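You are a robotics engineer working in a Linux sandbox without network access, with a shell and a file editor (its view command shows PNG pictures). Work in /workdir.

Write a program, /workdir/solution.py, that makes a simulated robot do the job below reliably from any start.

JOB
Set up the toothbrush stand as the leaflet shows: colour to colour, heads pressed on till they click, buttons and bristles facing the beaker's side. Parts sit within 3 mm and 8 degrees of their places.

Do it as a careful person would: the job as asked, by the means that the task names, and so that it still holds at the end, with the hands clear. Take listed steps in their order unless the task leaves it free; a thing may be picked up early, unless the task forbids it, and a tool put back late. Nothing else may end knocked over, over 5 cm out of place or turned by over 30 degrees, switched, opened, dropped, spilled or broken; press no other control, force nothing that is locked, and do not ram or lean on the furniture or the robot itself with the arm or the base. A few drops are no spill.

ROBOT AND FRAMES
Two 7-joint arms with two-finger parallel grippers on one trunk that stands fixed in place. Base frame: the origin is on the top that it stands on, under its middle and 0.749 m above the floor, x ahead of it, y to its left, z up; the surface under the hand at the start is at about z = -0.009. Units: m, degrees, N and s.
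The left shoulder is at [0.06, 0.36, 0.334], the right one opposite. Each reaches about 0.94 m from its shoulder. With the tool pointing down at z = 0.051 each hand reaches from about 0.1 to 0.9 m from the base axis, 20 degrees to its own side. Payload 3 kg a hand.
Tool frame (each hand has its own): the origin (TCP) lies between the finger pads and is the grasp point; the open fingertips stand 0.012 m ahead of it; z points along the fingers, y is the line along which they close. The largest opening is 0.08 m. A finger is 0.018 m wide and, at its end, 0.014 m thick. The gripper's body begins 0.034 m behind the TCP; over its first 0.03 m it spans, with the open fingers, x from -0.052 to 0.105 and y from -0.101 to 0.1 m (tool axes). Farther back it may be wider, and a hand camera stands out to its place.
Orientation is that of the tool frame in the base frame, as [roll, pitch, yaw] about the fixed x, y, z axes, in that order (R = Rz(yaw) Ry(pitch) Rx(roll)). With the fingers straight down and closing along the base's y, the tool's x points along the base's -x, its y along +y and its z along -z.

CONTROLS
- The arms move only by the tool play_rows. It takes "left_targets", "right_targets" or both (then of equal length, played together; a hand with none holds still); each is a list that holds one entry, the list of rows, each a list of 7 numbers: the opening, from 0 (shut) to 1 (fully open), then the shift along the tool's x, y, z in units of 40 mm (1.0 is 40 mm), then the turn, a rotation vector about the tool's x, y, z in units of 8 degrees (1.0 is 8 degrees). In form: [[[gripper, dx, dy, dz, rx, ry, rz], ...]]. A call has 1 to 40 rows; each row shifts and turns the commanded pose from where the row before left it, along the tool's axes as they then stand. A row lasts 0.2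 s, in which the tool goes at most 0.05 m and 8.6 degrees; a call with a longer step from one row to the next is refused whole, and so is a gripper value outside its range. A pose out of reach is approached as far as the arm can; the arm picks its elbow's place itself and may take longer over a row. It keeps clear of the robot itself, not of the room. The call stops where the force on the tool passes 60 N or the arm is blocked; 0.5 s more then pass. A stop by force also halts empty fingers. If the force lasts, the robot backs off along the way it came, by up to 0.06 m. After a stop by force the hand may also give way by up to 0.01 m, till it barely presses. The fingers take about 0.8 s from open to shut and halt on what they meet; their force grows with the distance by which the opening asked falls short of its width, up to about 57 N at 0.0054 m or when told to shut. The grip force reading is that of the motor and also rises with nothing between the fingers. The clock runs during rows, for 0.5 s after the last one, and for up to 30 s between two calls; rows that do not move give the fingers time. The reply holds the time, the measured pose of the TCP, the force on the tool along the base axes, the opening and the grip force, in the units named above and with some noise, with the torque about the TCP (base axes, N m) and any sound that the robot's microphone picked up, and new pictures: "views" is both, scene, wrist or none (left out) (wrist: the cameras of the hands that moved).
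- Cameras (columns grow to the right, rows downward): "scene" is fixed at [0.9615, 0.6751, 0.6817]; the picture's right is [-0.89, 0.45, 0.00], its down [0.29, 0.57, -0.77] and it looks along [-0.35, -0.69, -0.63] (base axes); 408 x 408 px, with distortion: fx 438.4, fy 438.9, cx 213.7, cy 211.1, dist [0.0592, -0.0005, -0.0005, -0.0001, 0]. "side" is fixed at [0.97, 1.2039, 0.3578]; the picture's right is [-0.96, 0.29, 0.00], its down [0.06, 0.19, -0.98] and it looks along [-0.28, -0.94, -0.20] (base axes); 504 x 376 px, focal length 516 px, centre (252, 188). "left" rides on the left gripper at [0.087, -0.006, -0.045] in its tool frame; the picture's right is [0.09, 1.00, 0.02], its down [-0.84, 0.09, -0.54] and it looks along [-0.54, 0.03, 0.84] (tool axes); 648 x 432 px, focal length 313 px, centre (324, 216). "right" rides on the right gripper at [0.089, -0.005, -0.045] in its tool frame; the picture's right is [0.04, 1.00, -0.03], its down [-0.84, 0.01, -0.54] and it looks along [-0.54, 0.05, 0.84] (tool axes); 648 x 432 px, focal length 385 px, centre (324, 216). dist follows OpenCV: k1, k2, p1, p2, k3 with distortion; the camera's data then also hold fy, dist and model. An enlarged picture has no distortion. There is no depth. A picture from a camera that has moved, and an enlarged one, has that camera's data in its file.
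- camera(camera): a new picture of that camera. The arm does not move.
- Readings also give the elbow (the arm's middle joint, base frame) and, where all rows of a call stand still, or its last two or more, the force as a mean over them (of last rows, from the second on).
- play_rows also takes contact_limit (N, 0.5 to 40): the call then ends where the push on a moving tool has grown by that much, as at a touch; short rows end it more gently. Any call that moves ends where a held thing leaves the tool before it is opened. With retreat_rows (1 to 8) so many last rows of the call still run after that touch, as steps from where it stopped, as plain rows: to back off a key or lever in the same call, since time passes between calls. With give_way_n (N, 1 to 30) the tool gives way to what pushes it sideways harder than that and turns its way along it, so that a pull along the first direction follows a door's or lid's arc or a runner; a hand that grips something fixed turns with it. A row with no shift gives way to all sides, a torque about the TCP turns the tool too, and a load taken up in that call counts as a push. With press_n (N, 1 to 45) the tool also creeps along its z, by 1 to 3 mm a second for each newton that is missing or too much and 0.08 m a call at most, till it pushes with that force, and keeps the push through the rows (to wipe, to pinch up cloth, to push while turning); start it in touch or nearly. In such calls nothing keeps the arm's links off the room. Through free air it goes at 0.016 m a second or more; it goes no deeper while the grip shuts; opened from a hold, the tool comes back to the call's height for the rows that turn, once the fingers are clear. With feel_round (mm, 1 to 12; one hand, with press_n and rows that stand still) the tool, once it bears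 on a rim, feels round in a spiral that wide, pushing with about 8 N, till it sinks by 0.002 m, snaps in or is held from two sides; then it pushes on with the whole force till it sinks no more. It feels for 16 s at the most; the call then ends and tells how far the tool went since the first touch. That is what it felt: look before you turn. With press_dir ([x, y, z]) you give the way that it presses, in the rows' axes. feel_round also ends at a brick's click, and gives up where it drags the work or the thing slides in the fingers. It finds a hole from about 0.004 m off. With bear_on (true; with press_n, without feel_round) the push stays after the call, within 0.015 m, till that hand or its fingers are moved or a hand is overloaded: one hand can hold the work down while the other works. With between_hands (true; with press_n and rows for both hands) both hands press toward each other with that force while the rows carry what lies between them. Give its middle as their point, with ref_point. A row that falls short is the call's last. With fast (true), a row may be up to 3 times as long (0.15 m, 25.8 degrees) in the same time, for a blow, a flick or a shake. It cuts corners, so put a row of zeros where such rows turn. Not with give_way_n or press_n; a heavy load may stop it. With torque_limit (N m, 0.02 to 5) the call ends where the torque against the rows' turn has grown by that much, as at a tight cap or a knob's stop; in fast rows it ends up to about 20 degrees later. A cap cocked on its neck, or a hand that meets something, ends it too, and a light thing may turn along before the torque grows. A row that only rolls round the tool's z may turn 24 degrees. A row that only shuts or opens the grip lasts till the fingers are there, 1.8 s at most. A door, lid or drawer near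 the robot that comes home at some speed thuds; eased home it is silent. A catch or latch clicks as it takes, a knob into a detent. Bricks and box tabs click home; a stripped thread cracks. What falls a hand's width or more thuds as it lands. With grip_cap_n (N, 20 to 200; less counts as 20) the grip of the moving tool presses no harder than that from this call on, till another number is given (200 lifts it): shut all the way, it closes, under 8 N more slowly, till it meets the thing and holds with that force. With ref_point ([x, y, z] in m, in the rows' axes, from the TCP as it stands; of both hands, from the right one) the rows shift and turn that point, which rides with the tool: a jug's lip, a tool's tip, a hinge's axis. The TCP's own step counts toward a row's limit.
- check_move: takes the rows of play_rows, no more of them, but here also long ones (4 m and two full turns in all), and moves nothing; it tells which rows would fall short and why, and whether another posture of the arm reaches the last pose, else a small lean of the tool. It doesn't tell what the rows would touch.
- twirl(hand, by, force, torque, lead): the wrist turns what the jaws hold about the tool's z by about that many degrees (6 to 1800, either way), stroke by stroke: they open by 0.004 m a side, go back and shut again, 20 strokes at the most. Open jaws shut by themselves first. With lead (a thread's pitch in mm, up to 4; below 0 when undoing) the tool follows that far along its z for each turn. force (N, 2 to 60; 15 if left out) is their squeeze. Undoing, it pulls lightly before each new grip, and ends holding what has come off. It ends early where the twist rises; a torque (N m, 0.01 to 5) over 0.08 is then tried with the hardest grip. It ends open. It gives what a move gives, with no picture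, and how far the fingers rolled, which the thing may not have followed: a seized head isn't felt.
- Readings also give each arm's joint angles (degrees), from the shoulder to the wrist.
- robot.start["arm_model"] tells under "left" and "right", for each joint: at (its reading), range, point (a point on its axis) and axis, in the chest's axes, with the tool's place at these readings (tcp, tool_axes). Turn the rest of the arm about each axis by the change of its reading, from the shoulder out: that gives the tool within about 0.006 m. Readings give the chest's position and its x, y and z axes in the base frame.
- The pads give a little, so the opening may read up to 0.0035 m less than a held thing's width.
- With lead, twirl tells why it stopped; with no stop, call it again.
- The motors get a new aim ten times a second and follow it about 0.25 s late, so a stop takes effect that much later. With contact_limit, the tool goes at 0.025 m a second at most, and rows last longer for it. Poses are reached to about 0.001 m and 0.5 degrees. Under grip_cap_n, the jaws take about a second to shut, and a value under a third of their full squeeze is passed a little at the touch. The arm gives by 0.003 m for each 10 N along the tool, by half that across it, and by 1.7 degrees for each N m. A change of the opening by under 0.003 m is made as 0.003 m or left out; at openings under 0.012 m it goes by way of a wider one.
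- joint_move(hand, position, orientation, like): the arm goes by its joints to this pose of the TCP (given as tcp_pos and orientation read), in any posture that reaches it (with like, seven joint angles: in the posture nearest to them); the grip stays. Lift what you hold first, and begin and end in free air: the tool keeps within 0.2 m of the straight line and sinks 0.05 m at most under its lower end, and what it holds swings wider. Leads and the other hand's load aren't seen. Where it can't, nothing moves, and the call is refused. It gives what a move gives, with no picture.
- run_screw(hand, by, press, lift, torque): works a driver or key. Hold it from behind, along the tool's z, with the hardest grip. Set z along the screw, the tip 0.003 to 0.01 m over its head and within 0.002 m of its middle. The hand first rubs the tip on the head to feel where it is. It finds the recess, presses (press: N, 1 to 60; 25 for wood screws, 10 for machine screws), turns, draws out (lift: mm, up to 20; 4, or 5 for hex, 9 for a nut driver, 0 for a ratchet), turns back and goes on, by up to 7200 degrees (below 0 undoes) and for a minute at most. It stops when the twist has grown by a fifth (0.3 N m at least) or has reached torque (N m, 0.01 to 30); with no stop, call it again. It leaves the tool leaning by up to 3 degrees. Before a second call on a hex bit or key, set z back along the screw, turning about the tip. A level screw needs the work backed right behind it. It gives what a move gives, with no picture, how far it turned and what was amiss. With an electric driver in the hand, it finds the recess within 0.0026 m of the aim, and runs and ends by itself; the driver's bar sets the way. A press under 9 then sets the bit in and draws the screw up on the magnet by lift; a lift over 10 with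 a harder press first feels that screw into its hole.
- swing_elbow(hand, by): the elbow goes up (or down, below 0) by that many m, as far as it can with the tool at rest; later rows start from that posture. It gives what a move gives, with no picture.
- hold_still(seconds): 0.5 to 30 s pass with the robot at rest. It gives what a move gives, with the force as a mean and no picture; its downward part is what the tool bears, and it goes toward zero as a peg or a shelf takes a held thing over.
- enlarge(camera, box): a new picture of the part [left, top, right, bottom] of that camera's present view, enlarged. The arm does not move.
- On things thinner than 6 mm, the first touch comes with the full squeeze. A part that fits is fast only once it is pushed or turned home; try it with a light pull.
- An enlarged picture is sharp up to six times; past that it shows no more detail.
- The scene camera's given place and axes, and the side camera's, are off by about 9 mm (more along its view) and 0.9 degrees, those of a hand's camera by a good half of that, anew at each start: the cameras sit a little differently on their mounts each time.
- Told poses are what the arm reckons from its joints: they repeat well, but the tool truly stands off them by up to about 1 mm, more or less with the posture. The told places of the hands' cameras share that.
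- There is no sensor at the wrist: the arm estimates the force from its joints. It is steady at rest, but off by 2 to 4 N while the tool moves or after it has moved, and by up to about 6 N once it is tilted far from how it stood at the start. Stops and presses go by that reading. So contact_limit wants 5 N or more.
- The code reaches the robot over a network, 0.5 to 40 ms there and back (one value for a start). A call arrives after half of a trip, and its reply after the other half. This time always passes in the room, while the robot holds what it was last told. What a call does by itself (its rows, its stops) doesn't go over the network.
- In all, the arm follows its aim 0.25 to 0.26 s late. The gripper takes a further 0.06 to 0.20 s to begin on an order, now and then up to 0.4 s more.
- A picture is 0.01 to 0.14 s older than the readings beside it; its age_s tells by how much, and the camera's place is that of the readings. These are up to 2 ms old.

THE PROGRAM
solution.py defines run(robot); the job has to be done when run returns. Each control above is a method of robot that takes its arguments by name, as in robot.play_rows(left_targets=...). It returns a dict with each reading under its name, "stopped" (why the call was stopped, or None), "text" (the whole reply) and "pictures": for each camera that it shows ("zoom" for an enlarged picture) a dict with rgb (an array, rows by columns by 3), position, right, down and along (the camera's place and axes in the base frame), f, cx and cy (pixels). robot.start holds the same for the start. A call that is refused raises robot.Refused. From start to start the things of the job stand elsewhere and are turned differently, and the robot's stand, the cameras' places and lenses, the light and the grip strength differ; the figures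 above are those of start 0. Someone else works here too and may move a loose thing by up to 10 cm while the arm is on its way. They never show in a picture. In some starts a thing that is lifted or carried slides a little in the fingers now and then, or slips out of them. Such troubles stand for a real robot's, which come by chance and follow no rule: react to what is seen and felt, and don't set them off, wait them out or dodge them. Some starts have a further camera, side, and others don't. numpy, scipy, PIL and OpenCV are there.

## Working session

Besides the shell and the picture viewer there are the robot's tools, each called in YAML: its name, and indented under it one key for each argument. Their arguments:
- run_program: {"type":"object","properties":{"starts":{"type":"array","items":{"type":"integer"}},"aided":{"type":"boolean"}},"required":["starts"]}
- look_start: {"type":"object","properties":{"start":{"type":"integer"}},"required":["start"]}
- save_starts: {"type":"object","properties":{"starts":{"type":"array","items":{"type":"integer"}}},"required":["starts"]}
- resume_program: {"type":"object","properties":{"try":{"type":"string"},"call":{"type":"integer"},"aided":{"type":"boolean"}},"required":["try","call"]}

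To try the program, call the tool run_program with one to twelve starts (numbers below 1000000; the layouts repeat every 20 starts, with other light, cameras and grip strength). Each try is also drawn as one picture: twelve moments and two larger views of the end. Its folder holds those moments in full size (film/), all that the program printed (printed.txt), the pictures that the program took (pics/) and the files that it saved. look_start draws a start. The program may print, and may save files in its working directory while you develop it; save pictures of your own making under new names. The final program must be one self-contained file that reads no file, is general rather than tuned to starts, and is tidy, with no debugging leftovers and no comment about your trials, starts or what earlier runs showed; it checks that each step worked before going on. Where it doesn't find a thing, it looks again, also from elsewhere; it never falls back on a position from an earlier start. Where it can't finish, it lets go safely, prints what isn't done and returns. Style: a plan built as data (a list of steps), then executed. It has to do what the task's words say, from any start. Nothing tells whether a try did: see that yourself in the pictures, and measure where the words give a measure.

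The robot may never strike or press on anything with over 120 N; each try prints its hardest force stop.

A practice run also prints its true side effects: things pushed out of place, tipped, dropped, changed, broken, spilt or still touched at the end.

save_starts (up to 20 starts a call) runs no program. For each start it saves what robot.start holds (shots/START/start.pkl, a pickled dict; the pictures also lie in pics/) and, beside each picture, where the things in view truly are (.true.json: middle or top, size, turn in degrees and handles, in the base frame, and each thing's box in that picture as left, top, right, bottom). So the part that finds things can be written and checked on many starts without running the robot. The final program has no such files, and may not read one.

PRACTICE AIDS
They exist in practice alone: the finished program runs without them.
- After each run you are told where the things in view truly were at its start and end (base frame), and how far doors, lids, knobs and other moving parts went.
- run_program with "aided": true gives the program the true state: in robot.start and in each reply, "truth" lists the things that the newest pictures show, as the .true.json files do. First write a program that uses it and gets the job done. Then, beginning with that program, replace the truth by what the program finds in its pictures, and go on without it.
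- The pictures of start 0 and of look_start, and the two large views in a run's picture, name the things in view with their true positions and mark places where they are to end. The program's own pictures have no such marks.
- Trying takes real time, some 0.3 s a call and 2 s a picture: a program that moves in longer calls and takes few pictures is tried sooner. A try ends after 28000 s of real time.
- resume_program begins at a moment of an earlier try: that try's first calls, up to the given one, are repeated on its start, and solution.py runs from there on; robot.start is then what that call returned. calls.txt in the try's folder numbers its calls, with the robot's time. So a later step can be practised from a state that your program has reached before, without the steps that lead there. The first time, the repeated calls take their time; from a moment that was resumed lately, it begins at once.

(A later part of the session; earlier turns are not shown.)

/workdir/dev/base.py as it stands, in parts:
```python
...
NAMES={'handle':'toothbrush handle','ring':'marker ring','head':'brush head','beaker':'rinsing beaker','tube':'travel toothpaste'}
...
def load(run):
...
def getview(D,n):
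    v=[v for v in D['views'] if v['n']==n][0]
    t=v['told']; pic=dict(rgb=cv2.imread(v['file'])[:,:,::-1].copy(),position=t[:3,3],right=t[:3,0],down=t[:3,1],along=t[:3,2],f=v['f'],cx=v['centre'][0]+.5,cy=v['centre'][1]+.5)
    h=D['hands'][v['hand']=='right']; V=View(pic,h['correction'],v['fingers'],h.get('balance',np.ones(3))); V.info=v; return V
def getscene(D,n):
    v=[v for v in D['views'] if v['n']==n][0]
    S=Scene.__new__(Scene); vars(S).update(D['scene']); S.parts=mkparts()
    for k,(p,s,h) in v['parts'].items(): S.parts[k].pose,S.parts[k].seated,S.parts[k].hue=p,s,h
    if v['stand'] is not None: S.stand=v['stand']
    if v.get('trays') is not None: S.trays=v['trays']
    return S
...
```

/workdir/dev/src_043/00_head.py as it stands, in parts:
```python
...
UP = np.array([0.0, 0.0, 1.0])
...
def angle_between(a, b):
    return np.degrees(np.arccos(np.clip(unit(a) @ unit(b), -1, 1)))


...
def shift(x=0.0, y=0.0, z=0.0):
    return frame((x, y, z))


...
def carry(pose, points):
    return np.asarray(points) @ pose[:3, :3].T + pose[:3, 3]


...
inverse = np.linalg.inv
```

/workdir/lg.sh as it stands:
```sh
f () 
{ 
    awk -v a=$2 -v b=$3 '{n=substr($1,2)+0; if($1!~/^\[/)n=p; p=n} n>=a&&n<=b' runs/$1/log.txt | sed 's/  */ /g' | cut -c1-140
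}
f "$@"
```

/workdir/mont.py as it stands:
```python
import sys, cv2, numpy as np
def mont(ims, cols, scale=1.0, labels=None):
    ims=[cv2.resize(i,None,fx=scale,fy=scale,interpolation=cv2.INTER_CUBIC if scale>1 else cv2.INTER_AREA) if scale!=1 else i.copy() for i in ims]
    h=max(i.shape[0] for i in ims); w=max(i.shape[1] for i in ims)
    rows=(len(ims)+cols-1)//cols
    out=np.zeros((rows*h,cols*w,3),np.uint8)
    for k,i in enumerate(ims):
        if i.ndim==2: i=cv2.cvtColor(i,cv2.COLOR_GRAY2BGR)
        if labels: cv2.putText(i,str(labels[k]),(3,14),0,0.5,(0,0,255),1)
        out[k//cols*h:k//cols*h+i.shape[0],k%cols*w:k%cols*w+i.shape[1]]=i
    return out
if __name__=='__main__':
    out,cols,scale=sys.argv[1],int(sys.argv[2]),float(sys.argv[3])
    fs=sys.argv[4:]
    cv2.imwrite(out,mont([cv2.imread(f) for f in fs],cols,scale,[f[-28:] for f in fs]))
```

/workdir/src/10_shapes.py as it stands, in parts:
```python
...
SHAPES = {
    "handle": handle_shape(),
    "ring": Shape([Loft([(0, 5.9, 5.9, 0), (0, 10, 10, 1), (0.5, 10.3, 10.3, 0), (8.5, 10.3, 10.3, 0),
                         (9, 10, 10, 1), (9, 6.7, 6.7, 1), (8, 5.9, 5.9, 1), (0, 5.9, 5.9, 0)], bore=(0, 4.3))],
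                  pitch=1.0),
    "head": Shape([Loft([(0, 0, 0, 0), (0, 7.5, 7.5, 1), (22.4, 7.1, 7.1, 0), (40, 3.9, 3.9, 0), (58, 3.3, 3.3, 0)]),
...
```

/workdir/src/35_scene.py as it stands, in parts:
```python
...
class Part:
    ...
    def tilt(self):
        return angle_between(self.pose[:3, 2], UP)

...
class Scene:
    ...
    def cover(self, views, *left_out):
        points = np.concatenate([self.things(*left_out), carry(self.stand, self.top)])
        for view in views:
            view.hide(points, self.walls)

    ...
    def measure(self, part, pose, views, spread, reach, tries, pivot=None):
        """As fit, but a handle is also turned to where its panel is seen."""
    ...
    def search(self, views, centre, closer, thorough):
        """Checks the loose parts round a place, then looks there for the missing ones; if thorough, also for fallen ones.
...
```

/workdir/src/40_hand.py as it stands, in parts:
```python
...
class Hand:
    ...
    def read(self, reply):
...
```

View /tmp/o.png

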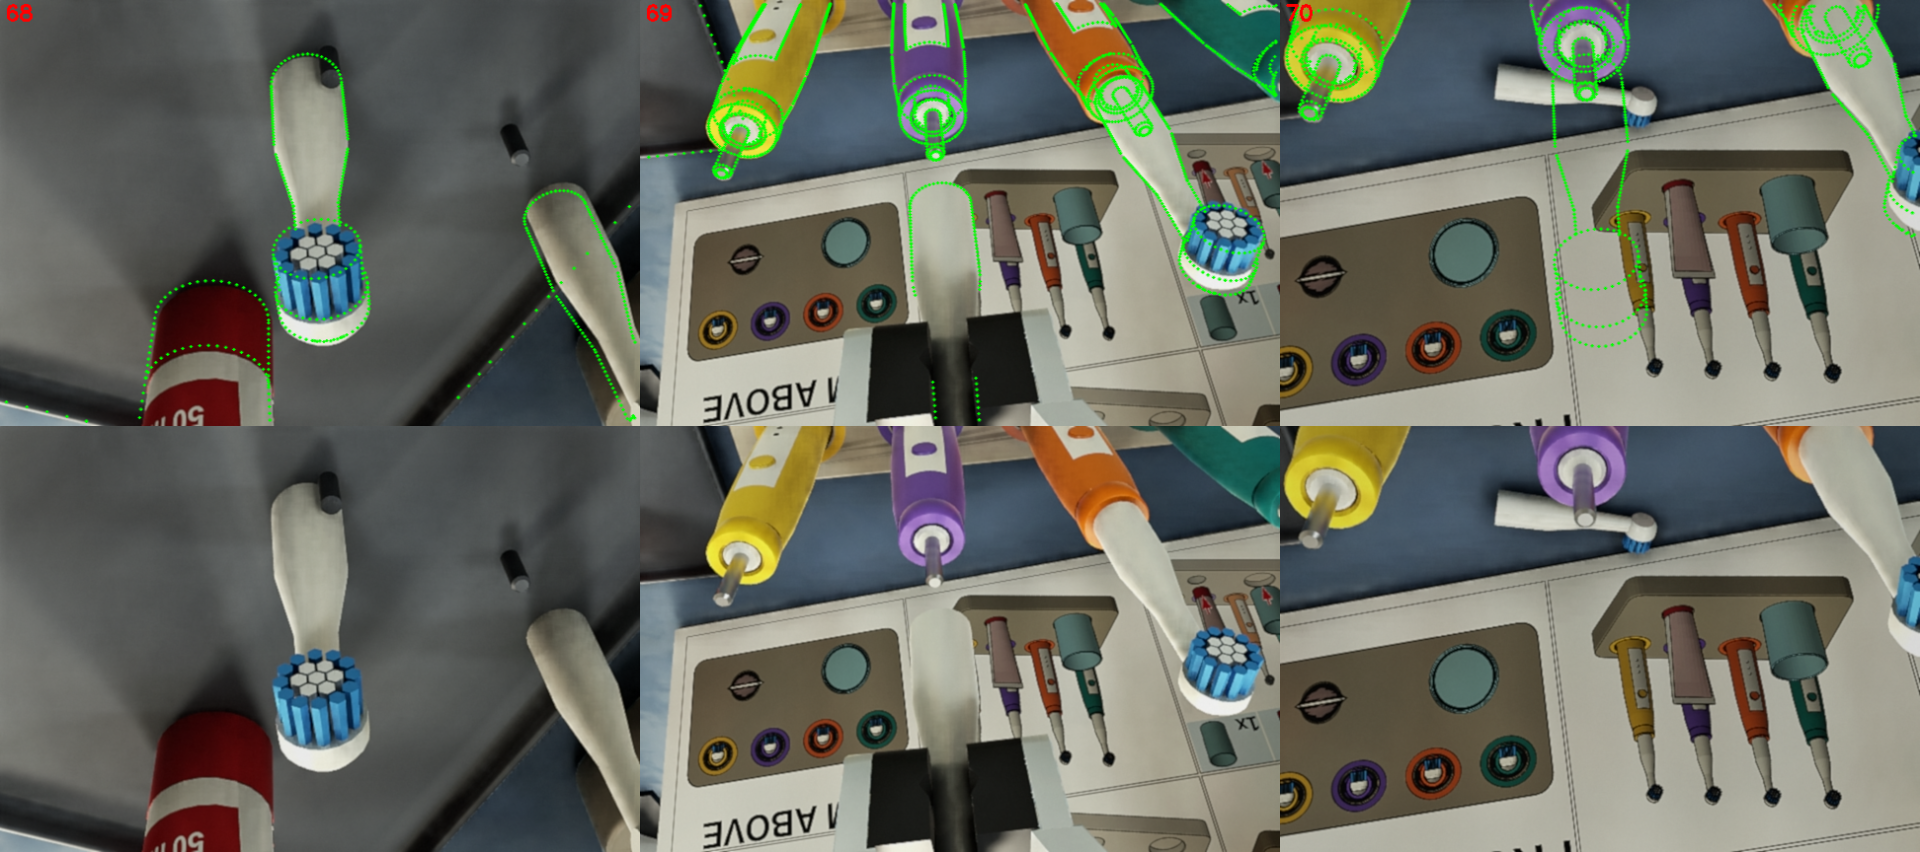

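```bash
cd /workdir && cat > dev/heads.py <<'E'
import glob,re,sys
import numpy as np
rows=[]
for f in sorted(glob.glob('/workdir/runs/*/log.txt')):
    run=f.split('/')[-2]
    if int(run[:3])<int(sys.argv[1]): continue
    kind=None; ih=None; low=[]
    for l in open(f):
        m=re.search(r'STEP (\w+) (\w+)',l)
        if m: kind=m.group(2) if m.group(1)=='fit' else None; low=[]; ih=None
        if kind!='head': continue
        body=l.split('] ',1)[-1]
        nums=[float(x) for x in re.findall(r'-?\d+\.?\d*',body)]
        if body.startswith('in hand'): ih=nums
        if 'lowered' in body: low.append(nums[2])
        if 'pressed' in body and ih: rows.append((run,ih[0],ih[1],ih[3],ih[5],low[:],nums[0],'True' in body,nums[1:4]))
A=np.array([(r[1],r[2],r[3],r[4],r[5][-1] if r[5] else np.nan,r[6],r[8][2]) for r in rows])
print(len(A)); np.set_printoptions(precision=2,suppress=True)
for n,c in zip('share dx dz pitch lowered force pressed'.split(),A.T): print(n,np.nanpercentile(c,[0,2,10,50,90,98,100]))
for r in rows:
    if abs(r[3])>1.8 or abs(r[4])>2.2 or len(r[5])>1 or not r[7] or (r[5] and r[5][-1]>15): print(r)
E
python3 dev/heads.py 30; grep -n "SHAFT_TOP\|STATIONS *=\|NECK_TOP" src/10_shapes.py
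```

```text
108
share [0.63 0.68 0.76 0.83 0.95 1.   1.  ]
dx [-1.8  -1.2  -0.63  0.1   0.7   1.    1.1 ]
dz [-1.6  -1.59 -0.93 -0.2   0.5   1.56  3.4 ]
pitch [-0.6  -0.5  -0.4   0.3   1.    1.69  3.9 ]
lowered [-0.4   3.41  5.2  12.2  14.16 15.47 17.  ]
force [-2.3  16.61 19.64 32.7  51.29 55.44 55.9 ]
pressed [-3.9  -2.59 -1.1  -0.2   0.5   1.07 16.8 ]
('031_start193', 0.83, 0.5, -0.2, -0.0, [18.2, 13.9], 32.2, True, [2.3, -2.4, -0.7])
('041_start215', 0.89, 0.5, -0.2, 0.3, [15.2], 45.6, True, [2.8, -4.0, 0.1])
('041_start235', 0.71, -1.8, 2.1, 1.7, [11.8], 18.5, True, [1.9, 1.3, 0.2])
('044_start280', 0.77, 0.4, -0.8, 0.1, [15.3], 44.5, True, [3.0, -3.6, 0.3])
('044_start280', 0.72, 0.7, -0.6, 0.2, [15.9], 32.6, True, [2.1, -2.4, 0.6])
('044_start280', 0.7, 0.3, -0.2, -0.1, [15.1], 42.8, True, [2.9, -2.2, -0.3])
('044_start285', 0.77, -0.7, 0.6, 0.6, [12.3], 55.6, False, [7.6, -1.9, -0.5])
('048_start285', 0.74, 1.0, -0.4, 0.3, [13.1], 52.7, False, [5.7, -4.7, 0.1])
('048_start285', 0.83, 1.0, -1.0, 0.1, [12.7], 52.6, False, [4.9, -2.7, 0.3])
('048_start303', 0.89, 0.1, -0.6, 0.7, [11.7], 55.1, False, [5.4, -2.2, -2.9])
('048_start303', 0.9, -0.1, -0.4, 0.2, [1.6], 52.9, False, [2.6, -7.7, -1.1])
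('048_start310', 0.78, 0.6, -0.4, -0.5, [11.6], 53.2, False, [1.8, -8.1, -0.3])
('048_start310', 0.83, -0.5, 1.2, -0.4, [8.9], 54.9, False, [9.5, 1.3, -2.7])
('052_start285', 0.88, -0.4, -0.6, 0.5, [11.6], 55.5, False, [2.7, -4.2, -0.1])
('052_start285', 0.83, 0.8, -0.9, -0.1, [13.2], 55.9, False, [3.8, -1.3, 0.7])
('052_start306', 0.86, -0.1, -0.0, 0.4, [12.4], 52.2, False, [4.2, -4.1, -1.9])
('052_start306', 0.9, -0.7, -0.1, 0.5, [13.0], 50.9, False, [5.3, -0.2, -3.9])
('054_start301', 0.69, -0.4, 3.4, 3.9, [17.0], 52.3, False, [5.2, -4.2, 16.8])
('054_start314', 0.68, -1.2, -1.1, 2.4, [15.5], 44.9, True, [4.4, -3.2, 0.8])
134:STATIONS = {"ring": 118.0, "head": 127.3}
135:SHAFT_TOP, NECK_TOP = 147.0, 56.4
```

```bash
cd /workdir && cat src/10_shapes.py src/15_body.py src/20_vision.py
```

```text
# ---------------------------------------------------------------- shapes
# All shapes are in mm at their nominal size: z runs up from the foot, x is the way a part faces.

COLOURS = ("teal", "orange", "purple", "yellow")


class Loft:
    """A solid of oval sections (z, half depth, half width, drawn as an edge?), listed round its skin."""

    def __init__(self, sections, place=np.eye(4), bore=None):
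        self.z, self.a, self.b, self.sharp = np.array(sections, float).T
        self.place, self.bore = place, bore
        self.outer = slice(0, int(np.argmax(self.z)) + 1)

    def point(self, i, t, angle):
        z, a, b = (v[i] + t * (v[i + 1] - v[i]) for v in (self.z, self.a, self.b))
        return np.stack(np.broadcast_arrays(a * np.cos(angle), b * np.sin(angle), z), -1)

    def facing(self, i, t, angle, eye):
        """The cosine between the skin's normal and the way to the eye."""
        here = self.point(i, t, angle)
        normal = np.cross(self.point(i, t, angle + 1e-4) - here, self.point(i, t + 1e-4, angle) - here)
        return (unit(normal * 1e8) * unit(eye - here)).sum(-1)

    def holds(self, points):
        x, y, z = np.moveaxis(carry(inverse(self.place), points), -1, 0)
        a, b = (np.interp(z, self.z[self.outer], v[self.outer], 1e-6, 1e-6) + 1e-6 for v in (self.a, self.b))
        inside = (x / a) ** 2 + (y / b) ** 2 < 0.94
        if self.bore:
            inside &= (z < self.bore[0]) | (np.hypot(x, y) > a - self.bore[1])
        return inside

    def edges(self, eye, pitch):
        """Points and directions of the outline and the sharp rims as seen from the eye."""
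        eye = carry(inverse(self.place), eye)
        points, ahead = [], []
        sweep = np.linspace(0, 2 * np.pi, 145)
        last = len(self.z) - 1
        for i in range(last):
            count = int(abs(self.z[i + 1] - self.z[i]) / pitch + 0.5)
            if count == 0 or self.z[i + 1] < self.z[i]:
                continue
            t = (np.arange(count) + 0.5) / count
            face = self.facing(i, t[:, None], sweep, eye)
            row, col = np.nonzero(face[:, 1:] * face[:, :-1] < 0)
            angle = sweep[col] + sweep[1] * face[row, col] / (face[row, col] - face[row, col + 1])
            points.append(self.point(i, t[row], angle))
            ahead.append(self.point(i, t[row] + 0.01, angle))
        for i in np.flatnonzero(self.sharp):
            angle = np.linspace(0, 2 * np.pi, max(16, int(np.pi * (self.a[i] + self.b[i]) / pitch)), False)
            sides = [(j, t) for j, t in ((i - 1, 1.0), (i, 0.0)) if 0 <= j < last]
            angle = angle[np.max([self.facing(j, t, angle, eye) for j, t in sides], 0) > 0]
            points.append(self.point(*sides[0], angle))
            ahead.append(self.point(*sides[0], angle + 0.01))
        points, ahead = (carry(self.place, np.concatenate(v)) for v in (points, ahead))
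        return points, unit(ahead - points)

    def skin(self, pitch):
        found = []
        for i in range(len(self.z) - 1):
            length = np.hypot(self.z[i + 1] - self.z[i], self.b[i + 1] - self.b[i])
            for t in np.linspace(0, 1, int(length / pitch) + 1, False):
                radius = self.b[i] + t * (self.b[i + 1] - self.b[i])
                count = 4 * int(1.6 * radius / pitch + 1.5)
                found.append(self.point(i, t, np.linspace(0, 2 * np.pi, count, False)))
        return carry(self.place, np.concatenate(found))


class Shape:
    """Solids, and lines printed on them (each a pair: points in order, their normals)."""

    def __init__(self, lofts, lines=(), pitch=2.0):
        self.lofts, self.lines, self.pitch = lofts, lines, pitch
        if lofts:
            self.skin = np.concatenate([loft.skin(4.0) for loft in lofts])
            self.height = self.skin[:, 2].max()

    def edges(self, eye):
        found = [loft.edges(eye, self.pitch) for loft in self.lofts]
        for points, normals in self.lines:
            seen = (unit(eye - points) * normals).sum(-1) > 0.12
            found.append((points[seen], unit(np.gradient(points, axis=0))[seen]))
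        points, ways = (np.concatenate(v) for v in zip(*found))
        if self.lofts:
            steps = np.geomspace(0.7, self.height * 1.1 + 15, 36)
            rays = points[:, None] + unit(eye - points)[:, None] * steps[:, None]
            hidden = np.any([loft.holds(rays).any(1) for loft in self.lofts], 0)
            points, ways = points[~hidden], ways[~hidden]
        return points, ways


def oval(x, y, a, b):
    angle = np.linspace(0, 2 * np.pi, int(1.2 * (a + b)), False)
    return np.stack([x + a * np.cos(angle), y + b * np.sin(angle), 0 * angle], -1), UP


def straight(start, end):
    return np.linspace(start, end, int(np.linalg.norm(np.subtract(end, start)) / 5)), UP


def sides(half_x, half_y, corner):
    """The four sides of a rectangle, short of its corners."""
    x, y = half_x - corner, half_y - corner
    return ([straight((s * half_x, -y, 0), (s * half_x, y, 0)) for s in (-1, 1)]
            + [straight((-x, s * half_y, 0), (x, s * half_y, 0)) for s in (-1, 1)])


def border(half_x, half_y, z=0.0, count=6, extent=0.85):
    """Points along the sides of a rectangle."""
    along = np.linspace(-extent, extent, count)
    return np.array([(s * half_x, t * half_y, z) for s in (-1, 1) for t in along]
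                    + [(t * half_x, s * half_y, z) for s in (-1, 1) for t in along])


def circle(radius, z, count=8):
    angle = np.linspace(0, 2 * np.pi, count, False)
    return np.stack([radius * np.cos(angle), radius * np.sin(angle), 0 * angle + z], -1)


def grid(xs, ys, zs):
    return np.array(list(itertools.product(xs, ys, zs)), float)


# The stand's frame lies in the middle of its top face, with x toward the beaker's side.
STAND_HALF = (68.0, 120.0)
STAND_HEIGHT = 28.0
STAND_TINT = (1.05, 1.0, 0.88)
SOCKETS = [(-40.0, y) for y in (-87.0, -29.0, 29.0, 87.0)]
SOCKET_PLAY = 31.0
WELLS = {"beaker": (30.0, -58.0, 27.6), "tube": (30.0, 58.0, 16.6)}
DEPTHS = {"handle": 19.8, "beaker": 11.3, "tube": 16.0}
STATIONS = {"ring": 118.0, "head": 127.3}
SHAFT_TOP, NECK_TOP = 147.0, 56.4
STAND = Shape([], [oval(x, y, 19.3, 21.3) for x, y in SOCKETS]
              + [oval(x, y, r, r) for x, y, r in WELLS.values()] + sides(*STAND_HALF, 16))

# A tray's frame lies in the middle of its rim, the leaflet's in the middle of its lower edge.
TRAY_HALF = (125.0, 100.0)
TRAY_RIM, TRAY_FLOOR = 9.5 * MM, 3.7 * MM
TRAY = Shape([], sides(*TRAY_HALF, 20))
TRAY_LEDGES = np.concatenate([border(125 - d, 100 - d, z, 80, 0.97) for d, z in ((0, 0), (2.2, 2), (4.3, 0), (5, -3))]
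                             + [circle(2.5, z, 4) + (4.5, y, 0) for y in (-67, -22, 22, 67) for z in (-2, 2, 6)])
LEAFLET = Shape([], [straight((0, -205, 0), (0, 205, 0))] + [straight((0, y, 0), (-260, y, 0)) for y in (-210, 210)])
LEAFLET_SLOPE = 65.0


def printed(loft, z, angle):
    z, angle = np.broadcast_arrays(np.asarray(z, float), np.radians(angle))
    a, b = (np.interp(z, loft.z, v) for v in (loft.a, loft.b))
    return (np.stack([a * np.cos(angle), b * np.sin(angle), z], -1),
            unit(np.stack([b * np.cos(angle), a * np.sin(angle), 0 * z], -1)))


def handle_shape():
    body = Loft([(0, 0, 0, 0), (0, 11.6, 13.2, 1), (6, 12.1, 13.8, 0), (62, 12.1, 13.8, 0), (85, 12, 13.6, 0),
                 (105, 10.8, 12.3, 0), (118, 9.3, 10.8, 1), (118, 5.5, 5.5, 1), (126, 5.5, 5.5, 1),
                 (127, 4.3, 4.3, 0), (127, 2.35, 2.35, 1), (146, 2.35, 2.35, 1), (147, 1.5, 1.5, 1), (147, 0, 0, 0)])
    panel = [printed(body, np.linspace(26.3, 98.2, 48), side) for side in (-34.8, 34.8)]
    panel += [printed(body, z, np.linspace(-34.8, 34.8, 10)) for z in (26.3, 98.2)]
    return Shape([body], panel, 1.5)


SHAPES = {
    "handle": handle_shape(),
    "ring": Shape([Loft([(0, 5.9, 5.9, 0), (0, 10, 10, 1), (0.5, 10.3, 10.3, 0), (8.5, 10.3, 10.3, 0),
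                         (9, 10, 10, 1), (9, 6.7, 6.7, 1), (8, 5.9, 5.9, 1), (0, 5.9, 5.9, 0)], bore=(0, 4.3))],
                  pitch=1.0),
    "head": Shape([Loft([(0, 0, 0, 0), (0, 7.5, 7.5, 1), (22.4, 7.1, 7.1, 0), (40, 3.9, 3.9, 0), (58, 3.3, 3.3, 0)]),
                   Loft([(-3.5, 0, 0, 0), (-3.5, 5, 5, 1), (-1.3, 6.8, 6.8, 1), (3.2, 6.8, 6.8, 1),
                         (3.2, 6.2, 6.2, 0), (10.6, 6.2, 6.2, 1), (10.6, 0, 0, 0)], shift(z=63.2) @ turn(y=90))],
                  pitch=1.0),
    "beaker": Shape([Loft([(0, 0, 0, 0), (0, 25.8, 25.8, 1), (75, 28.1, 28.1, 1), (75, 25.4, 25.4, 1),
                           (4, 23.3, 23.3, 0), (4, 0, 0, 0)], bore=(4, 2.6))]),
    "tube": Shape([Loft([(0, 0, 0, 0), (0, 14.7, 14.7, 1), (21.1, 14.7, 14.7, 1), (50, 12.7, 16.8, 0),
                         (80, 8.1, 19, 0), (117, 1.3, 21.8, 0), (124, 1.3, 22, 1), (124, 0, 0, 0)])]),
}

# What each part looks like: a paint ("own" is its colour), its weight, and points that show it from most sides.
LOOKS = {
    "handle": [("own", 1.0, grid([0], [0], [8, 18, 104, 112])), ("own", 0.4, grid([0], [-10, 10], [40, 60, 80])),
               ("own", -0.3, grid([0], [-24, 24], [30, 90])), ("own", -0.3, grid([0], [0], [-20, 142])),
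               ("white", 0.2, [(0, 0, 124)])],
    "ring": [("own", 1.3, circle(8.2, 6)), ("own", -1.0, circle(18, 6)), ("hole", 0.2, [(0, 0, 8)])],
    "head": [("bristle", 0.9, grid([7], [-3, 3], [62, 66])), ("bristle", -0.4, [(-2, 0, 64), (0, 0, 40)]),
             ("white", 0.5, grid([0], [0], [8, 18, 28, 40, 66])), ("white", -0.4, circle(17, 22, 4))],
    "beaker": [("ridge", 1.3, circle(26.8, 75, 16)), ("ridge", -0.5, circle(19, 75)), ("ridge", -0.5, circle(35, 75))],
    "tube": [("red", 0.8, grid([-8, 8], [-8, 8], [10])), ("white", 0.2, grid([0], [0], [60, 85, 110])),
             ("white", 0.4, grid([0], [-18, 18], [112, 121])), ("white", -0.4, grid([0], [-30, 30], [70, 118]))],
}
LYING_LOOKS = {
    **LOOKS,
    "head": [("slim", 0.7, grid([0], [0], [12, 28, 44, 64])), ("slim", 0.4, grid([0], [-4.5, 4.5], [4, 16])),
             ("slim", -0.5, grid([0], [-8, 8], [44, 52])), ("slim", -0.5, [(0, -14, 12), (0, 14, 12), (0, 0, -7), (0, 0, 78)])],
    "beaker": [("mint", 1.0, grid([0], [-20, 0, 20], [3, 37, 66])), ("mint", -0.6, grid([-10], [-42, 42], [10, 37, 65])),
               ("mint", -0.4, grid([0], [-15, 15], [-20, 95]))],
}
# How high a part's axis is when the part lies on its side.
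LYING = {"handle": 12.1, "ring": 10.3, "head": 7.4, "beaker": 27.0, "tube": 14.7}


def hand_boxes(opening):
    """The low and high corners of boxes round the hand, in the tool's frame. The first six are its fingers."""
    h = opening / 2 / MM
    finger = np.array([[(-9.2, h, -5), (9.2, h + 14.5, 12.5)], [(-10, h + 7, -13), (10, h + 20, -5)],
                       [(-10.5, h + 10, -37), (10.5, h + 26.5, -13)]])
    body = [[(-20, -101, -45), (20, 101, -35)], [(-30, -104, -150), (30, 104, -45)], [(-53, -18, -80), (-26, 18, -38)],
            [(75, -22, -78), (112, 22, -38)], [(25, -14, -102), (85, 14, -62)], [(-50, -50, -280), (50, 50, -100)]]
    return MM * np.concatenate([finger, np.sort(finger * (1, -1, 1), 1), body])


def corners_of(box):
    return grid(*np.transpose(box))


# ---------------------------------------------------------------- pictures

# A paint's hue, how far the hue may stray, and its least saturation.
PAINTS = {"teal": (172, 17, 0.34), "warm": (47, 34, 0.22), "purple": (280, 35, 0.13), "red": (355, 14, 0.4)}
HUES = {"teal": 175, "orange": 33, "purple": 275, "yellow": 55}


def sample(image, pixels):
    """The image's values at the given (column, row) places; zero outside it."""
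    flat = pixels.reshape(-1, pixels.shape[-2], 2).astype(np.float32)
    return cv2.remap(image, flat, None, cv2.INTER_LINEAR).reshape(pixels.shape[:-1] + image.shape[2:])


class View:
    """A picture with the pose of its camera."""

    def __init__(self, picture, correction=np.eye(4), fingers=(), balance=np.ones(3)):
        self.rgb = picture["rgb"]
        axes = Rotation.from_matrix(np.transpose([picture[k] for k in ("right", "down", "along")]))
        self.told = frame(picture["position"], axes.as_matrix())
        self.pose = self.told @ correction
        self.f = picture["f"]
        self.centre = np.array([picture["cx"], picture["cy"]]) - 0.5
        self.size = np.array(self.rgb.shape[1::-1])
        self.fingers, self.balance = fingers, balance
        self._slopes, self._paints = None, {}
        self.hide(np.zeros((0, 3)))

    def hide(self, points, walls=()):
        """Notes at each pixel from what depth on the fingers, the points and the walls cover the view."""
        def fill(solids):
            for corners in solids:
                seen = carry(inverse(self.pose), corners)
                cv2.fillConvexPoly(self.cover, cv2.convexHull(self.pixels(seen).astype(np.int32)), seen[:, 2].mean())

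        self.cover = np.full(self.rgb.shape[:2], 9, np.float32)
        fill(walls)
        seen = carry(inverse(self.pose), points)
        seen = seen[(seen[:, 2] > 0.02) & self.shows(self.pixels(seen), -40)]
        seen = seen[np.argsort(-seen[:, 2])]
        for pixel, depth in zip(np.round(self.pixels(seen)).astype(int).tolist(), seen[:, 2].tolist()):
            cv2.circle(self.cover, pixel, round(self.f * 3 * MM / depth), depth, -1)
        fill(self.fingers)

    def sees(self, seen):
        """Which of some points, given in the camera's frame, are in the picture and not covered."""
        pixels = self.pixels(seen)
        column, row = np.clip(np.round(pixels), 0, self.size - 1).astype(int).T
        return self.shows(pixels) & (seen[:, 2] > 0.02) & (seen[:, 2] < self.cover[row, column] + 4 * MM)

    def paint(self, name):
        """How much each pixel, up to 1, looks like the named paint."""
        if name not in self._paints:
            self._paints[name] = self._paint(name).astype(np.float32)
        return self._paints[name]

    def _paint(self, name):
        rgb = cv2.GaussianBlur(self.rgb.astype(np.float32), (0, 0), 0.7)
        if name == "pale":
            usual, light = np.percentile(rgb[::4, ::4, 0], (50, 99))
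            return np.clip((rgb[..., 0] - usual) / (light - usual + 1), -0.2, 1) - 0.3
        hue, strength, value = cv2.split(cv2.cvtColor((rgb + 4) * np.float32(self.balance / 255), cv2.COLOR_RGB2HSV))
        if name == "strength":
            return strength
        if name == "table":
            blue = strength * ramp(np.abs(hue - 203), 45, 35)
            usual = max(np.percentile(blue[::4, ::4], 88), 0.12)
            return ramp(blue, 0.3 * usual, 0.65 * usual)
        if name == "white":
            level = value * (1 - strength)
            dark, light = np.percentile(level[::3, ::3], (35, 99.7))
            return ramp(level, dark, 0.5 * (dark + light)) * ramp(strength, 0.3, 0.18)
        if name == "mint":
            level = value * (1 - strength)
            return ramp(level / np.percentile(level[::3, ::3], 99.7), 0.4, 0.85) * ramp(strength * ramp(np.abs(hue - 175), 50, 30), 0.01, 0.04)
        if name == "slim":
            return ramp(cv2.morphologyEx(np.log(value * (1 - strength) + 0.1), cv2.MORPH_TOPHAT, self.patch(0.02)), 0.05, 0.3)
        if name == "ridge":
            rise = cv2.morphologyEx(np.log(value + 0.1), cv2.MORPH_TOPHAT, self.patch(0.01))
            return cv2.dilate(ramp(rise, 0.05, 0.2) * ramp(np.abs(hue - 180), 70, 45), np.ones((3, 3)))
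        if name == "hole":
            return ramp(cv2.morphologyEx(np.log(value + 0.1), cv2.MORPH_BLACKHAT, self.patch(0.017)), 0.05, 0.3)
        if name == "bristle":
            blue = strength * ramp(np.abs(hue - 204), 35, 20)
            return ramp(cv2.morphologyEx(blue, cv2.MORPH_TOPHAT, self.patch(0.025)), 0.08, 0.26)
        middle, width, weakest = PAINTS[name]
        off = np.abs(wrap(hue - middle))
        like = ramp(off, width + 5, width - 5) * ramp(strength, weakest - 0.08, weakest + 0.08) * ramp(value, 0.05, 0.12)
        glare = ramp(np.median(self.rgb, -1), 225, 245)
        return np.maximum(like, glare * cv2.morphologyEx(like, cv2.MORPH_CLOSE, np.ones((int(self.f / 35) | 1,) * 2)))

    def patch(self, width):
        """A square of pixels that is about so wide on the table."""
        return np.ones((int(self.f * width / max(self.pose[2, 3], 0.1)) | 1,) * 2)

    def painted(self, name):
        """This view with one paint in place of its colours."""
        view = copy.copy(self)
        view.rgb, view._slopes = np.dstack([120 * self.paint(name) + 60] * 3), None
        return view

    def pixels(self, points):
        """Pixels of points in the camera's frame."""
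        return self.centre + self.f * points[..., :2] / np.maximum(points[..., 2:], 0.005)

    def project(self, points):
        return self.pixels(carry(inverse(self.pose), points))

    def shows(self, pixels, margin=3):
        return np.all((pixels > margin) & (pixels < self.size - 1 - margin), -1)

    def slopes(self, pixels, normals):
        """How fast the colour changes along the normals, less what it changes across them."""
        if self._slopes is None:
            smooth = cv2.GaussianBlur(np.log(self.rgb.astype(np.float32) + 40), (0, 0), 1.0)
            self._slopes = [cv2.Sobel(smooth, -1, *order, scale=0.125) for order in ((1, 0), (0, 1))]
        gx, gy = (sample(g, pixels) for g in self._slopes)
        nx, ny = normals[..., :1], normals[..., 1:]
        along = np.linalg.norm(gx * nx + gy * ny, axis=-1)
        return np.maximum(along - np.linalg.norm(gy * nx - gx * ny, axis=-1), 0)


def colour_at(views, points):
    """The mean shares of red, green and blue at some points."""
    raw, balanced = [np.full((1, 3), 255.0)], [np.ones((1, 3))]
    for view in views:
        raw.append(sample(view.rgb, view.project(points))[view.sees(carry(inverse(view.pose), points))] + 4.0)
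        balanced.append(raw[-1] * view.balance)
    raw, balanced = np.concatenate(raw), np.concatenate(balanced)
    return np.average(balanced / balanced.sum(1, keepdims=True), 0, 1.02 - ramp(raw.max(1), 235, 255))


def hue_at(views, points):
    return cv2.cvtColor(np.float32([[colour_at(views, points)]]), cv2.COLOR_RGB2HSV)[0, 0, 0]


def outline(view, shape, to_camera):
    """The edge points of a shape that a view shows, with their pixels and their normals there."""
    points, ways = shape.edges(inverse(to_camera)[:3, 3])
    pixels = view.pixels(carry(to_camera, points))
    normals = unit(view.pixels(carry(to_camera, points + 0.05 * ways)) - pixels)[:, ::-1] * (1, -1)
    keep = view.sees(carry(to_camera, points))
    return points[keep], pixels[keep], normals[keep]


def edges_near(view, pixels, normals, reach, count=5):
    """The strongest edges of the picture along each normal: their offsets in pixels and weights."""
    steps = np.arange(-int(reach) - 1, int(reach) + 2)
    slope = view.slopes(pixels[:, None] + normals[:, None] * steps[:, None], normals[:, None])
    before, here, after = slope[:, :-2], slope[:, 1:-1], slope[:, 2:]
    peak = np.where((here > before) & (here >= after), here, 0)
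    offset = steps[1:-1] + np.clip(0.5 * (after - before) / np.maximum(2 * here - before - after, 1e-6), -1, 1)
    best = np.argsort(-peak, 1)[:, :count]
    peak, offset = np.take_along_axis(peak, best, 1), np.take_along_axis(offset, best, 1)
    return offset, peak ** 2 / (peak ** 2 + 0.04 ** 2)


def align(views, shape, to_camera, spread, reach, first=0.0):
    """Fits a shape's edges to those in pictures.

    to_camera(x, view) places the shape for the unknowns x, which are expected within spread of zero;
    reach is how far off the edges may be at first.
    Returns x, the share of the outline that lies on an edge, and the doubt left in x.
    """
    spread = np.asarray(spread, float)
    x, share, normal = np.zeros(len(spread)) + first, 0.0, np.eye(len(spread))
    for width in reach * np.array([1, 0.6, 0.3, 0.15, 0.05, 0]):
        rows = []
        for view in views:
            placed = to_camera(x * spread, view)
            points, pixels, normals = outline(view, shape, placed)
            if len(points) < 8:
                continue
            per_metre = view.f / np.median(carry(placed, points)[:, 2])
            sigma = max(width * per_metre, 0.15 * MM * per_metre, 0.7)
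            moved = [view.pixels(carry(to_camera((x + d) * spread, view), points)) for d in np.eye(len(x)) * 1e-3]
            jacobian = ((np.array(moved) - pixels) * normals).sum(-1).T * 1e3
            offset, weight = edges_near(view, pixels, normals, min(2.5 * sigma + 2, 120))
            rows.append((jacobian / sigma, offset / sigma, weight))
        if not rows:
            return 0 * x, 0.0, spread
        jacobian, offset, weight = (np.concatenate(v) for v in zip(*rows))
        step = np.zeros(len(x))
        for narrow in (1, 1, 1, 1.4, 1.4, 1.4) if width else (1,) * 5:
            pull = weight * np.exp(-0.5 * (narrow * (offset - (jacobian @ step)[:, None])) ** 2)
            total = pull.sum(1) + 1e-9
            trust = total / (total + 0.15)
            weighted = jacobian.T * trust * 0.25
            normal = weighted @ jacobian + np.eye(len(x))
            step = np.linalg.solve(normal, weighted @ ((pull * offset).sum(1) / total) - x)
        x += step
        share = ((np.abs(offset - (jacobian @ step)[:, None]) < 2) & (weight > 0.2)).any(1).mean()
    return x * spread, share, np.sqrt(np.diag(inverse(normal))) * spread


def align_widely(views, shape, to_camera, spread, reach, tries, enough=0.85):
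    """As align, from several first guesses; keeps the best."""
    guesses = np.random.default_rng(0).normal(size=(tries, len(spread)))
    best = align(views, shape, to_camera, spread, reach)
    for first in guesses:
        if best[1] >= enough:
            break
        best = max(best, align(views, shape, to_camera, spread, reach, first), key=lambda fit: fit[1])
    return best
```

```bash
cd /workdir && cat > dev/inhand.py <<'E'
exec(open('/workdir/dev/base.py').read())
import re
out=[]
for f in sorted(glob.glob('/workdir/runs/*/log.txt')):
    run=f.split('/')[-2]
    if int(run[:3])<int(sys.argv[1]): continue
    try: D=pickle.load(open(f'/workdir/runs/{run}/data.pkl','rb'))
    except Exception as e: continue
    V={v['n']:v for v in D['views']}; part=None
    for l in open(f):
        m=re.search(r'\] pick (\w+)( \((\w+)\))?',l)
        if m: part=(m.group(1),m.group(3))
        m=re.match(r'\[\d+ p(\d+)\] in hand (.*)',l)
        if m and part:
            v=V.get(int(m.group(1)))
            if not v or not v.get('truth'): continue
            nums=[float(x) for x in re.findall(r'-?\d+\.?\d*',m.group(2))]
            pose=v['parts'][part][0]; sc=D['scene']['scale']
            mid=carry(pose,np.array([1.5*(part[0]=='head'),0,SHAPES[part[0]].height/2])*sc)
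            ts=[t for t in v['truth'] if t['name']==NAMES[part[0]]]
            if not ts: continue
            t=min(ts,key=lambda t:np.linalg.norm(mid-t['centre']))
            out.append((run,v['n'],part[0],(np.array(t['centre'])-mid)*1e3,t['tilt'],round(angle_between(pose[:3,2],UP)),nums))
for k in NAMES:
    R=[r for r in out if r[2]==k]; E=np.array([r[3] for r in R])
    print(k,len(R),np.median(E,0),np.percentile(np.abs(E-np.median(E,0)),90,axis=0))
    for r in R:
        if np.abs(r[3]-np.median(E,0)).max()>2.4 or abs(r[4]-r[5])>2: print('  ',r[0],r[1],r[3],'tilt',r[4],r[5],r[6])
E
python3 dev/inhand.py 28
```

```text
handle 150 [-0.09 -0.11 -0.  ] [1.12 0.84 1.91]
   031_start162 38 [ 0.75 -0.11 -3.81] tilt 1 0 [0.81, 1.2, 1.7, 3.3, 0.4, -0.3, 1.1, 23.8]
   031_start171 32 [-1.15 -0.15 -2.42] tilt 0 0 [0.86, -2.8, 0.1, 2.5, -0.0, 1.2, -0.2, 23.4]
   031_start172 42 [-0.13  0.42 -2.66] tilt 0 0 [0.87, -1.6, -0.3, 2.8, -0.3, 0.4, 3.3, 22.1]
   031_start172 45 [-0.08 -0.73 -5.06] tilt 0 0 [0.94, -0.6, 0.1, 4.1, -0.0, 0.2, 0.3, 4.0]
   041_start213 35 [-0.03  0.23 -2.79] tilt 0 0 [0.86, -0.6, 0.0, 2.4, -0.2, 0.5, 6.3, 23.2]
   041_start213 41 [ 1.37 -4.26 -9.99] tilt 1 0 [0.68, -1.2, -0.4, 0.9, -0.7, 3.9, 0.2, 4.0]
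   041_start233 34 [-0.47 -0.07 -3.31] tilt 0 0 [0.86, -0.1, -0.6, 3.2, 0.0, 0.1, -0.0, 23.0]
   044_start285 35 [-1.15 -0.7  -2.54] tilt 0 0 [0.88, -1.8, 0.4, 2.3, -0.0, 0.5, -1.4, 22.0]
   052_start285 41 [-0.25 -0.47 -4.38] tilt 0 0 [0.9, -0.8, 0.1, 3.9, -0.1, 0.3, -7.4, 21.6]
   052_start306 41 [ 0.19 -0.24 -4.31] tilt 0 0 [0.91, 0.3, -0.2, 4.2, 0.1, 0.1, -1.1, 23.0]
   054_start301 40 [1.26 0.43 2.4 ] tilt 1 0 [0.95, -0.7, -0.8, -0.3, -0.3, 0.0, 1.1, 23.8]
ring 167 [-0.02 -0.02 -0.1 ] [1.12 0.91 1.01]
   031_start171 52 [-2.24  0.13 -1.02] tilt 4 0 [0.91, 2.7, 0.3, 2.0, 0.0, -0.3, -0.0, 19.0]
   031_start175 54 [ 2.44 -0.03  0.22] tilt 0 0 [0.83, 0.1, 0.1, -0.0, 0.1, -0.1, -0.0, 19.1]
   031_start193 75 [ 0.37  0.17 -0.15] tilt 180 0 [0.88, -0.9, -0.1, 0.4, -0.0, 0.0, -0.0, 18.9]
   039_start175 10 [ 0.15  0.91 -0.27] tilt 3 0 [0.91, 0.1, 0.1, 0.2, 2.6, -1.6, 0.0, 20.5]
   041_start215 84 [-1.24 -0.31 -0.61] tilt 135 45 [0.91, -0.9, 0.2, 0.7, -0.5, -0.6, 0.0, 19.5]
   041_start215 91 [ 0.13  0.23 -0.09] tilt 180 0 [0.9, -0.4, 0.3, 0.2, 0.1, -0.0, 0.0, 20.8]
   041_start235 93 [-0.16 -1.18  2.59] tilt 67 0 [0.0, 0.0, 0.0, 0.0, -0.0, 0.0, 0.0, 20.7]
   041_start235 102 [-0.59 -0.83 -0.93] tilt 134 45 [1.0, 0.0, -0.2, 0.6, -0.1, 0.8, 0.0, 19.0]
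   041_start235 109 [ 0.1   0.1  -0.31] tilt 180 0 [1.0, -0.2, -0.0, -0.3, -0.0, -0.8, 0.0, 20.4]
   042_start255 81 [ 0.22  0.81 -0.95] tilt 3 0 [0.89, 0.9, 0.4, 0.5, 1.3, -2.8, -0.0, 20.5]
   044_start285 56 [-0.48 -0.24  0.  ] tilt 6 0 [0.94, -1.4, -1.2, -0.3, 1.2, 6.1, 0.0, 18.0]
   044_start296 60 [-0.21 -0.3  -2.62] tilt 0 0 [0.92, -0.6, 0.1, 0.8, 0.1, 2.3, 0.0, 19.5]
   054_start304 52 [ 0.68 -0.82 -0.15] tilt 180 0 [0.82, -0.6, 0.2, 0.1, -0.6, 0.2, 0.0, 20.2]
head 186 [-0.07 -0.06 -0.13] [0.95 0.95 1.85]
   031_start193 81 [-0.14 -1.29 -4.36] tilt 4 0 [0.43, -0.5, -1.1, -1.4, -1.3, -13.2, 0.1, 6.3]
   031_start193 92 [ 0.72  0.19 -2.02] tilt 93 87 [0.6, -0.7, 0.0, 1.9, 1.8, -3.9, -0.0, 12.9]
   031_start193 101 [-1.19  2.34 -5.6 ] tilt 9 0 [0.45, 0.3, -0.0, 0.3, 0.4, -13.2, -0.0, 6.3]
   031_start193 110 [-2.54 -1.18 -3.77] tilt 90 90 [0.64, -1.8, 0.2, 2.4, 0.5, 0.3, 0.0, 13.7]
   042_start244 89 [-1.21 -2.11 -4.2 ] tilt 91 90 [0.87, -2.8, -0.0, 2.5, -0.5, -0.2, -0.0, 14.1]
   042_start244 100 [-1.99  0.38 -3.77] tilt 91 91 [0.84, -2.2, 0.2, 3.0, 0.6, -0.7, -0.0, 14.1]
   042_start244 110 [-0.47 -1.37 -2.88] tilt 90 90 [0.86, -1.7, -0.1, 2.0, -1.1, -0.3, 0.0, 14.1]
   042_start244 121 [ 0.04 -1.57 -2.86] tilt 91 88 [0.81, -0.7, 0.4, 2.0, 0.3, 1.8, -0.0, 14.3]
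   042_start244 132 [-0.25 -1.45 -3.31] tilt 94 90 [0.87, -1.0, -0.1, 3.3, -0.1, 3.4, -0.0, 14.1]
   042_start244 143 [ 0.88  0.58 -2.59] tilt 90 88 [0.53, -0.9, -0.0, 3.1, -0.7, 1.0, -0.0, 13.5]
   042_start244 152 [-1.67  0.67 -3.94] tilt 90 90 [0.94, -2.7, 0.2, 4.7, -0.6, 1.2, 0.0, 8.4]
   042_start244 163 [-0.76 -0.75 -4.07] tilt 90 81 [0.84, -2.3, -0.7, 3.1, 0.3, 9.0, 0.0, 13.5]
   042_start244 171 [-2.26  0.71 -3.72] tilt 90 91 [0.79, -3.8, -0.4, 3.0, -0.1, -1.2, -0.0, 14.1]
   042_start244 179 [-1.57  0.72 -2.54] tilt 91 88 [0.9, -1.8, 0.2, 2.1, 0.7, 2.3, -0.0, 14.3]
   042_start255 106 [ 0.66  0.88 -2.91] tilt 3 0 [0.98, -0.7, 0.1, 3.2, -0.5, -3.1, -0.0, 6.5]
   044_start299 73 [-0.32  0.36 -3.11] tilt 0 0 [0.99, 1.1, -0.0, 2.9, -0.6, -0.9, 0.0, 7.0]
beaker 35 [0.25 0.02 0.04] [0.97 0.84 0.9 ]
   044_start291 86 [-1.1  -0.34  2.89] tilt 2 0 [1.0, 2.1, -0.4, -0.3, -0.4, -2.8, -0.0, 56.4]
tube 42 [ 0.21 -0.06 -0.01] [1.17 0.72 1.  ]
   041_start212 80 [-2.69 -0.4  -1.  ] tilt 1 0 [0.75, -0.7, 0.1, 1.5, 0.1, 0.3, -0.1, 34.0]
   041_start235 67 [-0.24  0.04 -5.85] tilt 0 0 [0.89, 0.2, 0.0, 4.8, -0.2, 0.2, -0.1, 44.5]
   041_start235 149 [-0.11  0.23 -5.95] tilt 1 0 [0.86, 0.0, -0.1, 3.8, 0.4, 0.6, 0.1, 44.5]
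   054_start304 87 [-3.24  0.01 -0.38] tilt 3 0 [0.66, 0.3, 0.5, 0.5, 0.1, -2.2, -0.0, 40.5]
```

```bash
cd /workdir && cat > dev/inhand2.py <<'E'
exec(open('/workdir/dev/base.py').read())
import re
out=[]
for f in sorted(glob.glob('/workdir/runs/*/log.txt')):
    run=f.split('/')[-2]
    if int(run[:3])<int(sys.argv[1]): continue
    try: D=load(run)
    except Exception as e: continue
    V={v['n']:v for v in D['views']}; part=None
    for l in open(f):
        m=re.search(r'\] pick (\w+)( \((\w+)\))?',l)
        if m: part=(m.group(1),m.group(3))
        m=re.match(r'\[\d+ p(\d+)\] in hand (.*)',l)
        if m and part and part[0]=='head':
            n=int(m.group(1)); v=V.get(n)
            if not v or not v.get('truth') or 'file' not in v: continue
            S=getscene(D,n); W=getview(D,n); p=S.parts[part]
            if p.tilt()>10: continue
            h=D['hands'][v['hand']=='right']; tcp=v['told']@inverse(h['mount']); pads=tcp@shift(z=.005)
            ts=[t for t in v['truth'] if t['name']==NAMES['head']]
            if not ts: continue
            mid=lambda pose:carry(pose,np.array([1.5,0,35])*S.scale)
            t=min(ts,key=lambda t:np.linalg.norm(mid(p.pose)-t['centre']))
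            S.cover([W],p); r=[]
            for sp in ([0.0015,0.0005,0.002,1.5,3,.01],[0.0015,0.0005,0.002,0.7,1,.01],[0.0015,0.0005,0.002,0.5,.5,.01]):
                pose,share=S.measure(p,p.pose,[W],sp,0.003,6,pads)
                e=(mid(pose)-t['centre'])@tcp[:3,:3]*1e3
                foot=(pose[:3,3]-(np.array(t['centre'])-pose[:3,0]*1.5*S.scale))@tcp[:3,:3]*1e3
                r+=[share,foot[0],foot[1],e[2]]
            if t['tilt']<2: out.append(r)
            if abs(r[1])>2 or abs(r[3])>2 or abs(r[5])>2 or abs(r[7])>2: print(run,n,t['tilt'],np.array(r))
A=np.array(out); print(len(A)); print(np.sqrt((A**2).mean(0))); print(np.abs(A).max(0))
E
OMP_NUM_THREADS=1 python3 dev/inhand2.py 41; bash lg.sh 054_start309 140 185
```

```text
042_start255 60 0 [ 0.97 -2.38  0.04  1.32  0.98 -2.33  0.03  1.32  0.99 -2.31  0.04  1.32]
042_start255 69 0 [ 0.98 -2.59 -0.16  1.97  0.96 -2.61 -0.12  2.06  0.96 -2.54 -0.12  1.99]
042_start255 106 3 [ 0.98 -2.61 -0.2   0.18  1.   -2.41 -0.21  0.18  0.99 -2.31 -0.23  0.16]
052_start285 63 0 [ 0.83  1.37  0.06 -2.13  0.83  1.37  0.05 -2.13  0.82  1.37  0.05 -2.12]
054_start318 73 0 [ 0.9   2.23  0.13 -0.16  0.89  2.14  0.15 -0.19  0.87  2.12  0.15 -0.19]
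054_start318 76 0 [ 0.92  2.28 -0.19 -0.48  0.93  2.13 -0.17 -0.41  0.89  2.13 -0.16 -0.43]
139
[0.87 0.82 0.52 0.72 0.87 0.81 0.52 0.71 0.87 0.8  0.52 0.7 ]
[1.   2.59 1.58 2.13 1.   2.61 1.58 2.13 1.   2.54 1.58 2.12]
[148 p41] tray 0.93 [ 600.2 -232.9 8.5]
[148 p41] tray 0.23 [844.8 -4.5 8.5]
[148 p41] follow stand 0.94 [ 0.8 0.8 -0. ] [0. 0. 0.]
[148 p41] panel 0.0 0.00
[148 p41] panel -50.0 0.06
[148 p41] handle (purple) 0.59 0.14 [ 564.4 -309.3 -4.6] 1.0
[148 p41] panel -75.0 0.11
[148 p41] handle (purple) 0.54 0.11 [ 559.1 -384.1 3.6] 1.0
[148 p41] panel 15.0 0.01
[148 p41] handle (purple) 0.54 0.13 [ 560. -329.5 -1. ] 1.0
[148 p41] panel -75.0 0.13
[148 p41] handle (purple) 0.52 0.13 [ 558.3 -376.8 -1.3] 1.0
[148 p41] panel -110.0 0.09
[148 p41] handle (purple) 0.52 0.15 [ 560. -357.5 4.1] 1.0
[148 p41] panel 90.0 2.01
[148 p41] handle (purple) 1.34 0.89 [ 571.9 -298.4 30.8] -0.18
[149 p42] panel 0.0 0.00
[149 p42] closer 0.86 [ 572.1 -297.8 32.4] -0.19
[149 p42] sits handle (purple) [ 3.2 -416.2 23.4] 159.7 159.7 100.9
[151 p42] setting aside handle (purple)
[154 p43] panel 0.0 0.00
[154 p43] look handle (purple) 0.95 1.03 [ 0.3 -0.7 0.8] [ 0.1 -0. 3.6]
[156 p43] pick handle (purple) right 1.8 [ 564. -397.2 16. ] lean 36 turn -113 open 29.5
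[159 p43] gripped 20.5 of 22.1 0.0 
[162 p43] stopped stopped in row 25 (right hand): the arm was blocked; the commanded pose is now the measured one
[162 p43] SETBACK the right arm stopped in row 25 (right hand): the arm was blocked; the commanded pose is now the measured one
 TRUTH off by 28: toothbrush handle [0.566, -0.367, 0.017] 26.0 101
[166 p43] stopped stopped in row 7 (right hand): the arm was blocked; the commanded pose is now the measured one
[166 p43] STEP fit handle yellow 0 122.5 240.4
[166 p43] SETBACK a hand is not free
[171 p44] TRUTH in hand [ 0.6 -0.1 0.1] yaw -6 tilt 1
[171 p44] panel -15.0 0.00
[171 p44] panel -15.0 0.00
[171 p44] panel -15.0 0.00
[171 p44] panel -15.0 0.00
[171 p44] panel -15.0 0.00
[171 p44] panel -15.0 0.00
[171 p44] panel 160.0 0.00
[171 p44] in hand 0.84 [-0.6 0.3 0.1] [ 0.5 -1.3 -0.2] w 20.5
[175 p44] STEP fit handle purple 2 122.5 256.1
```

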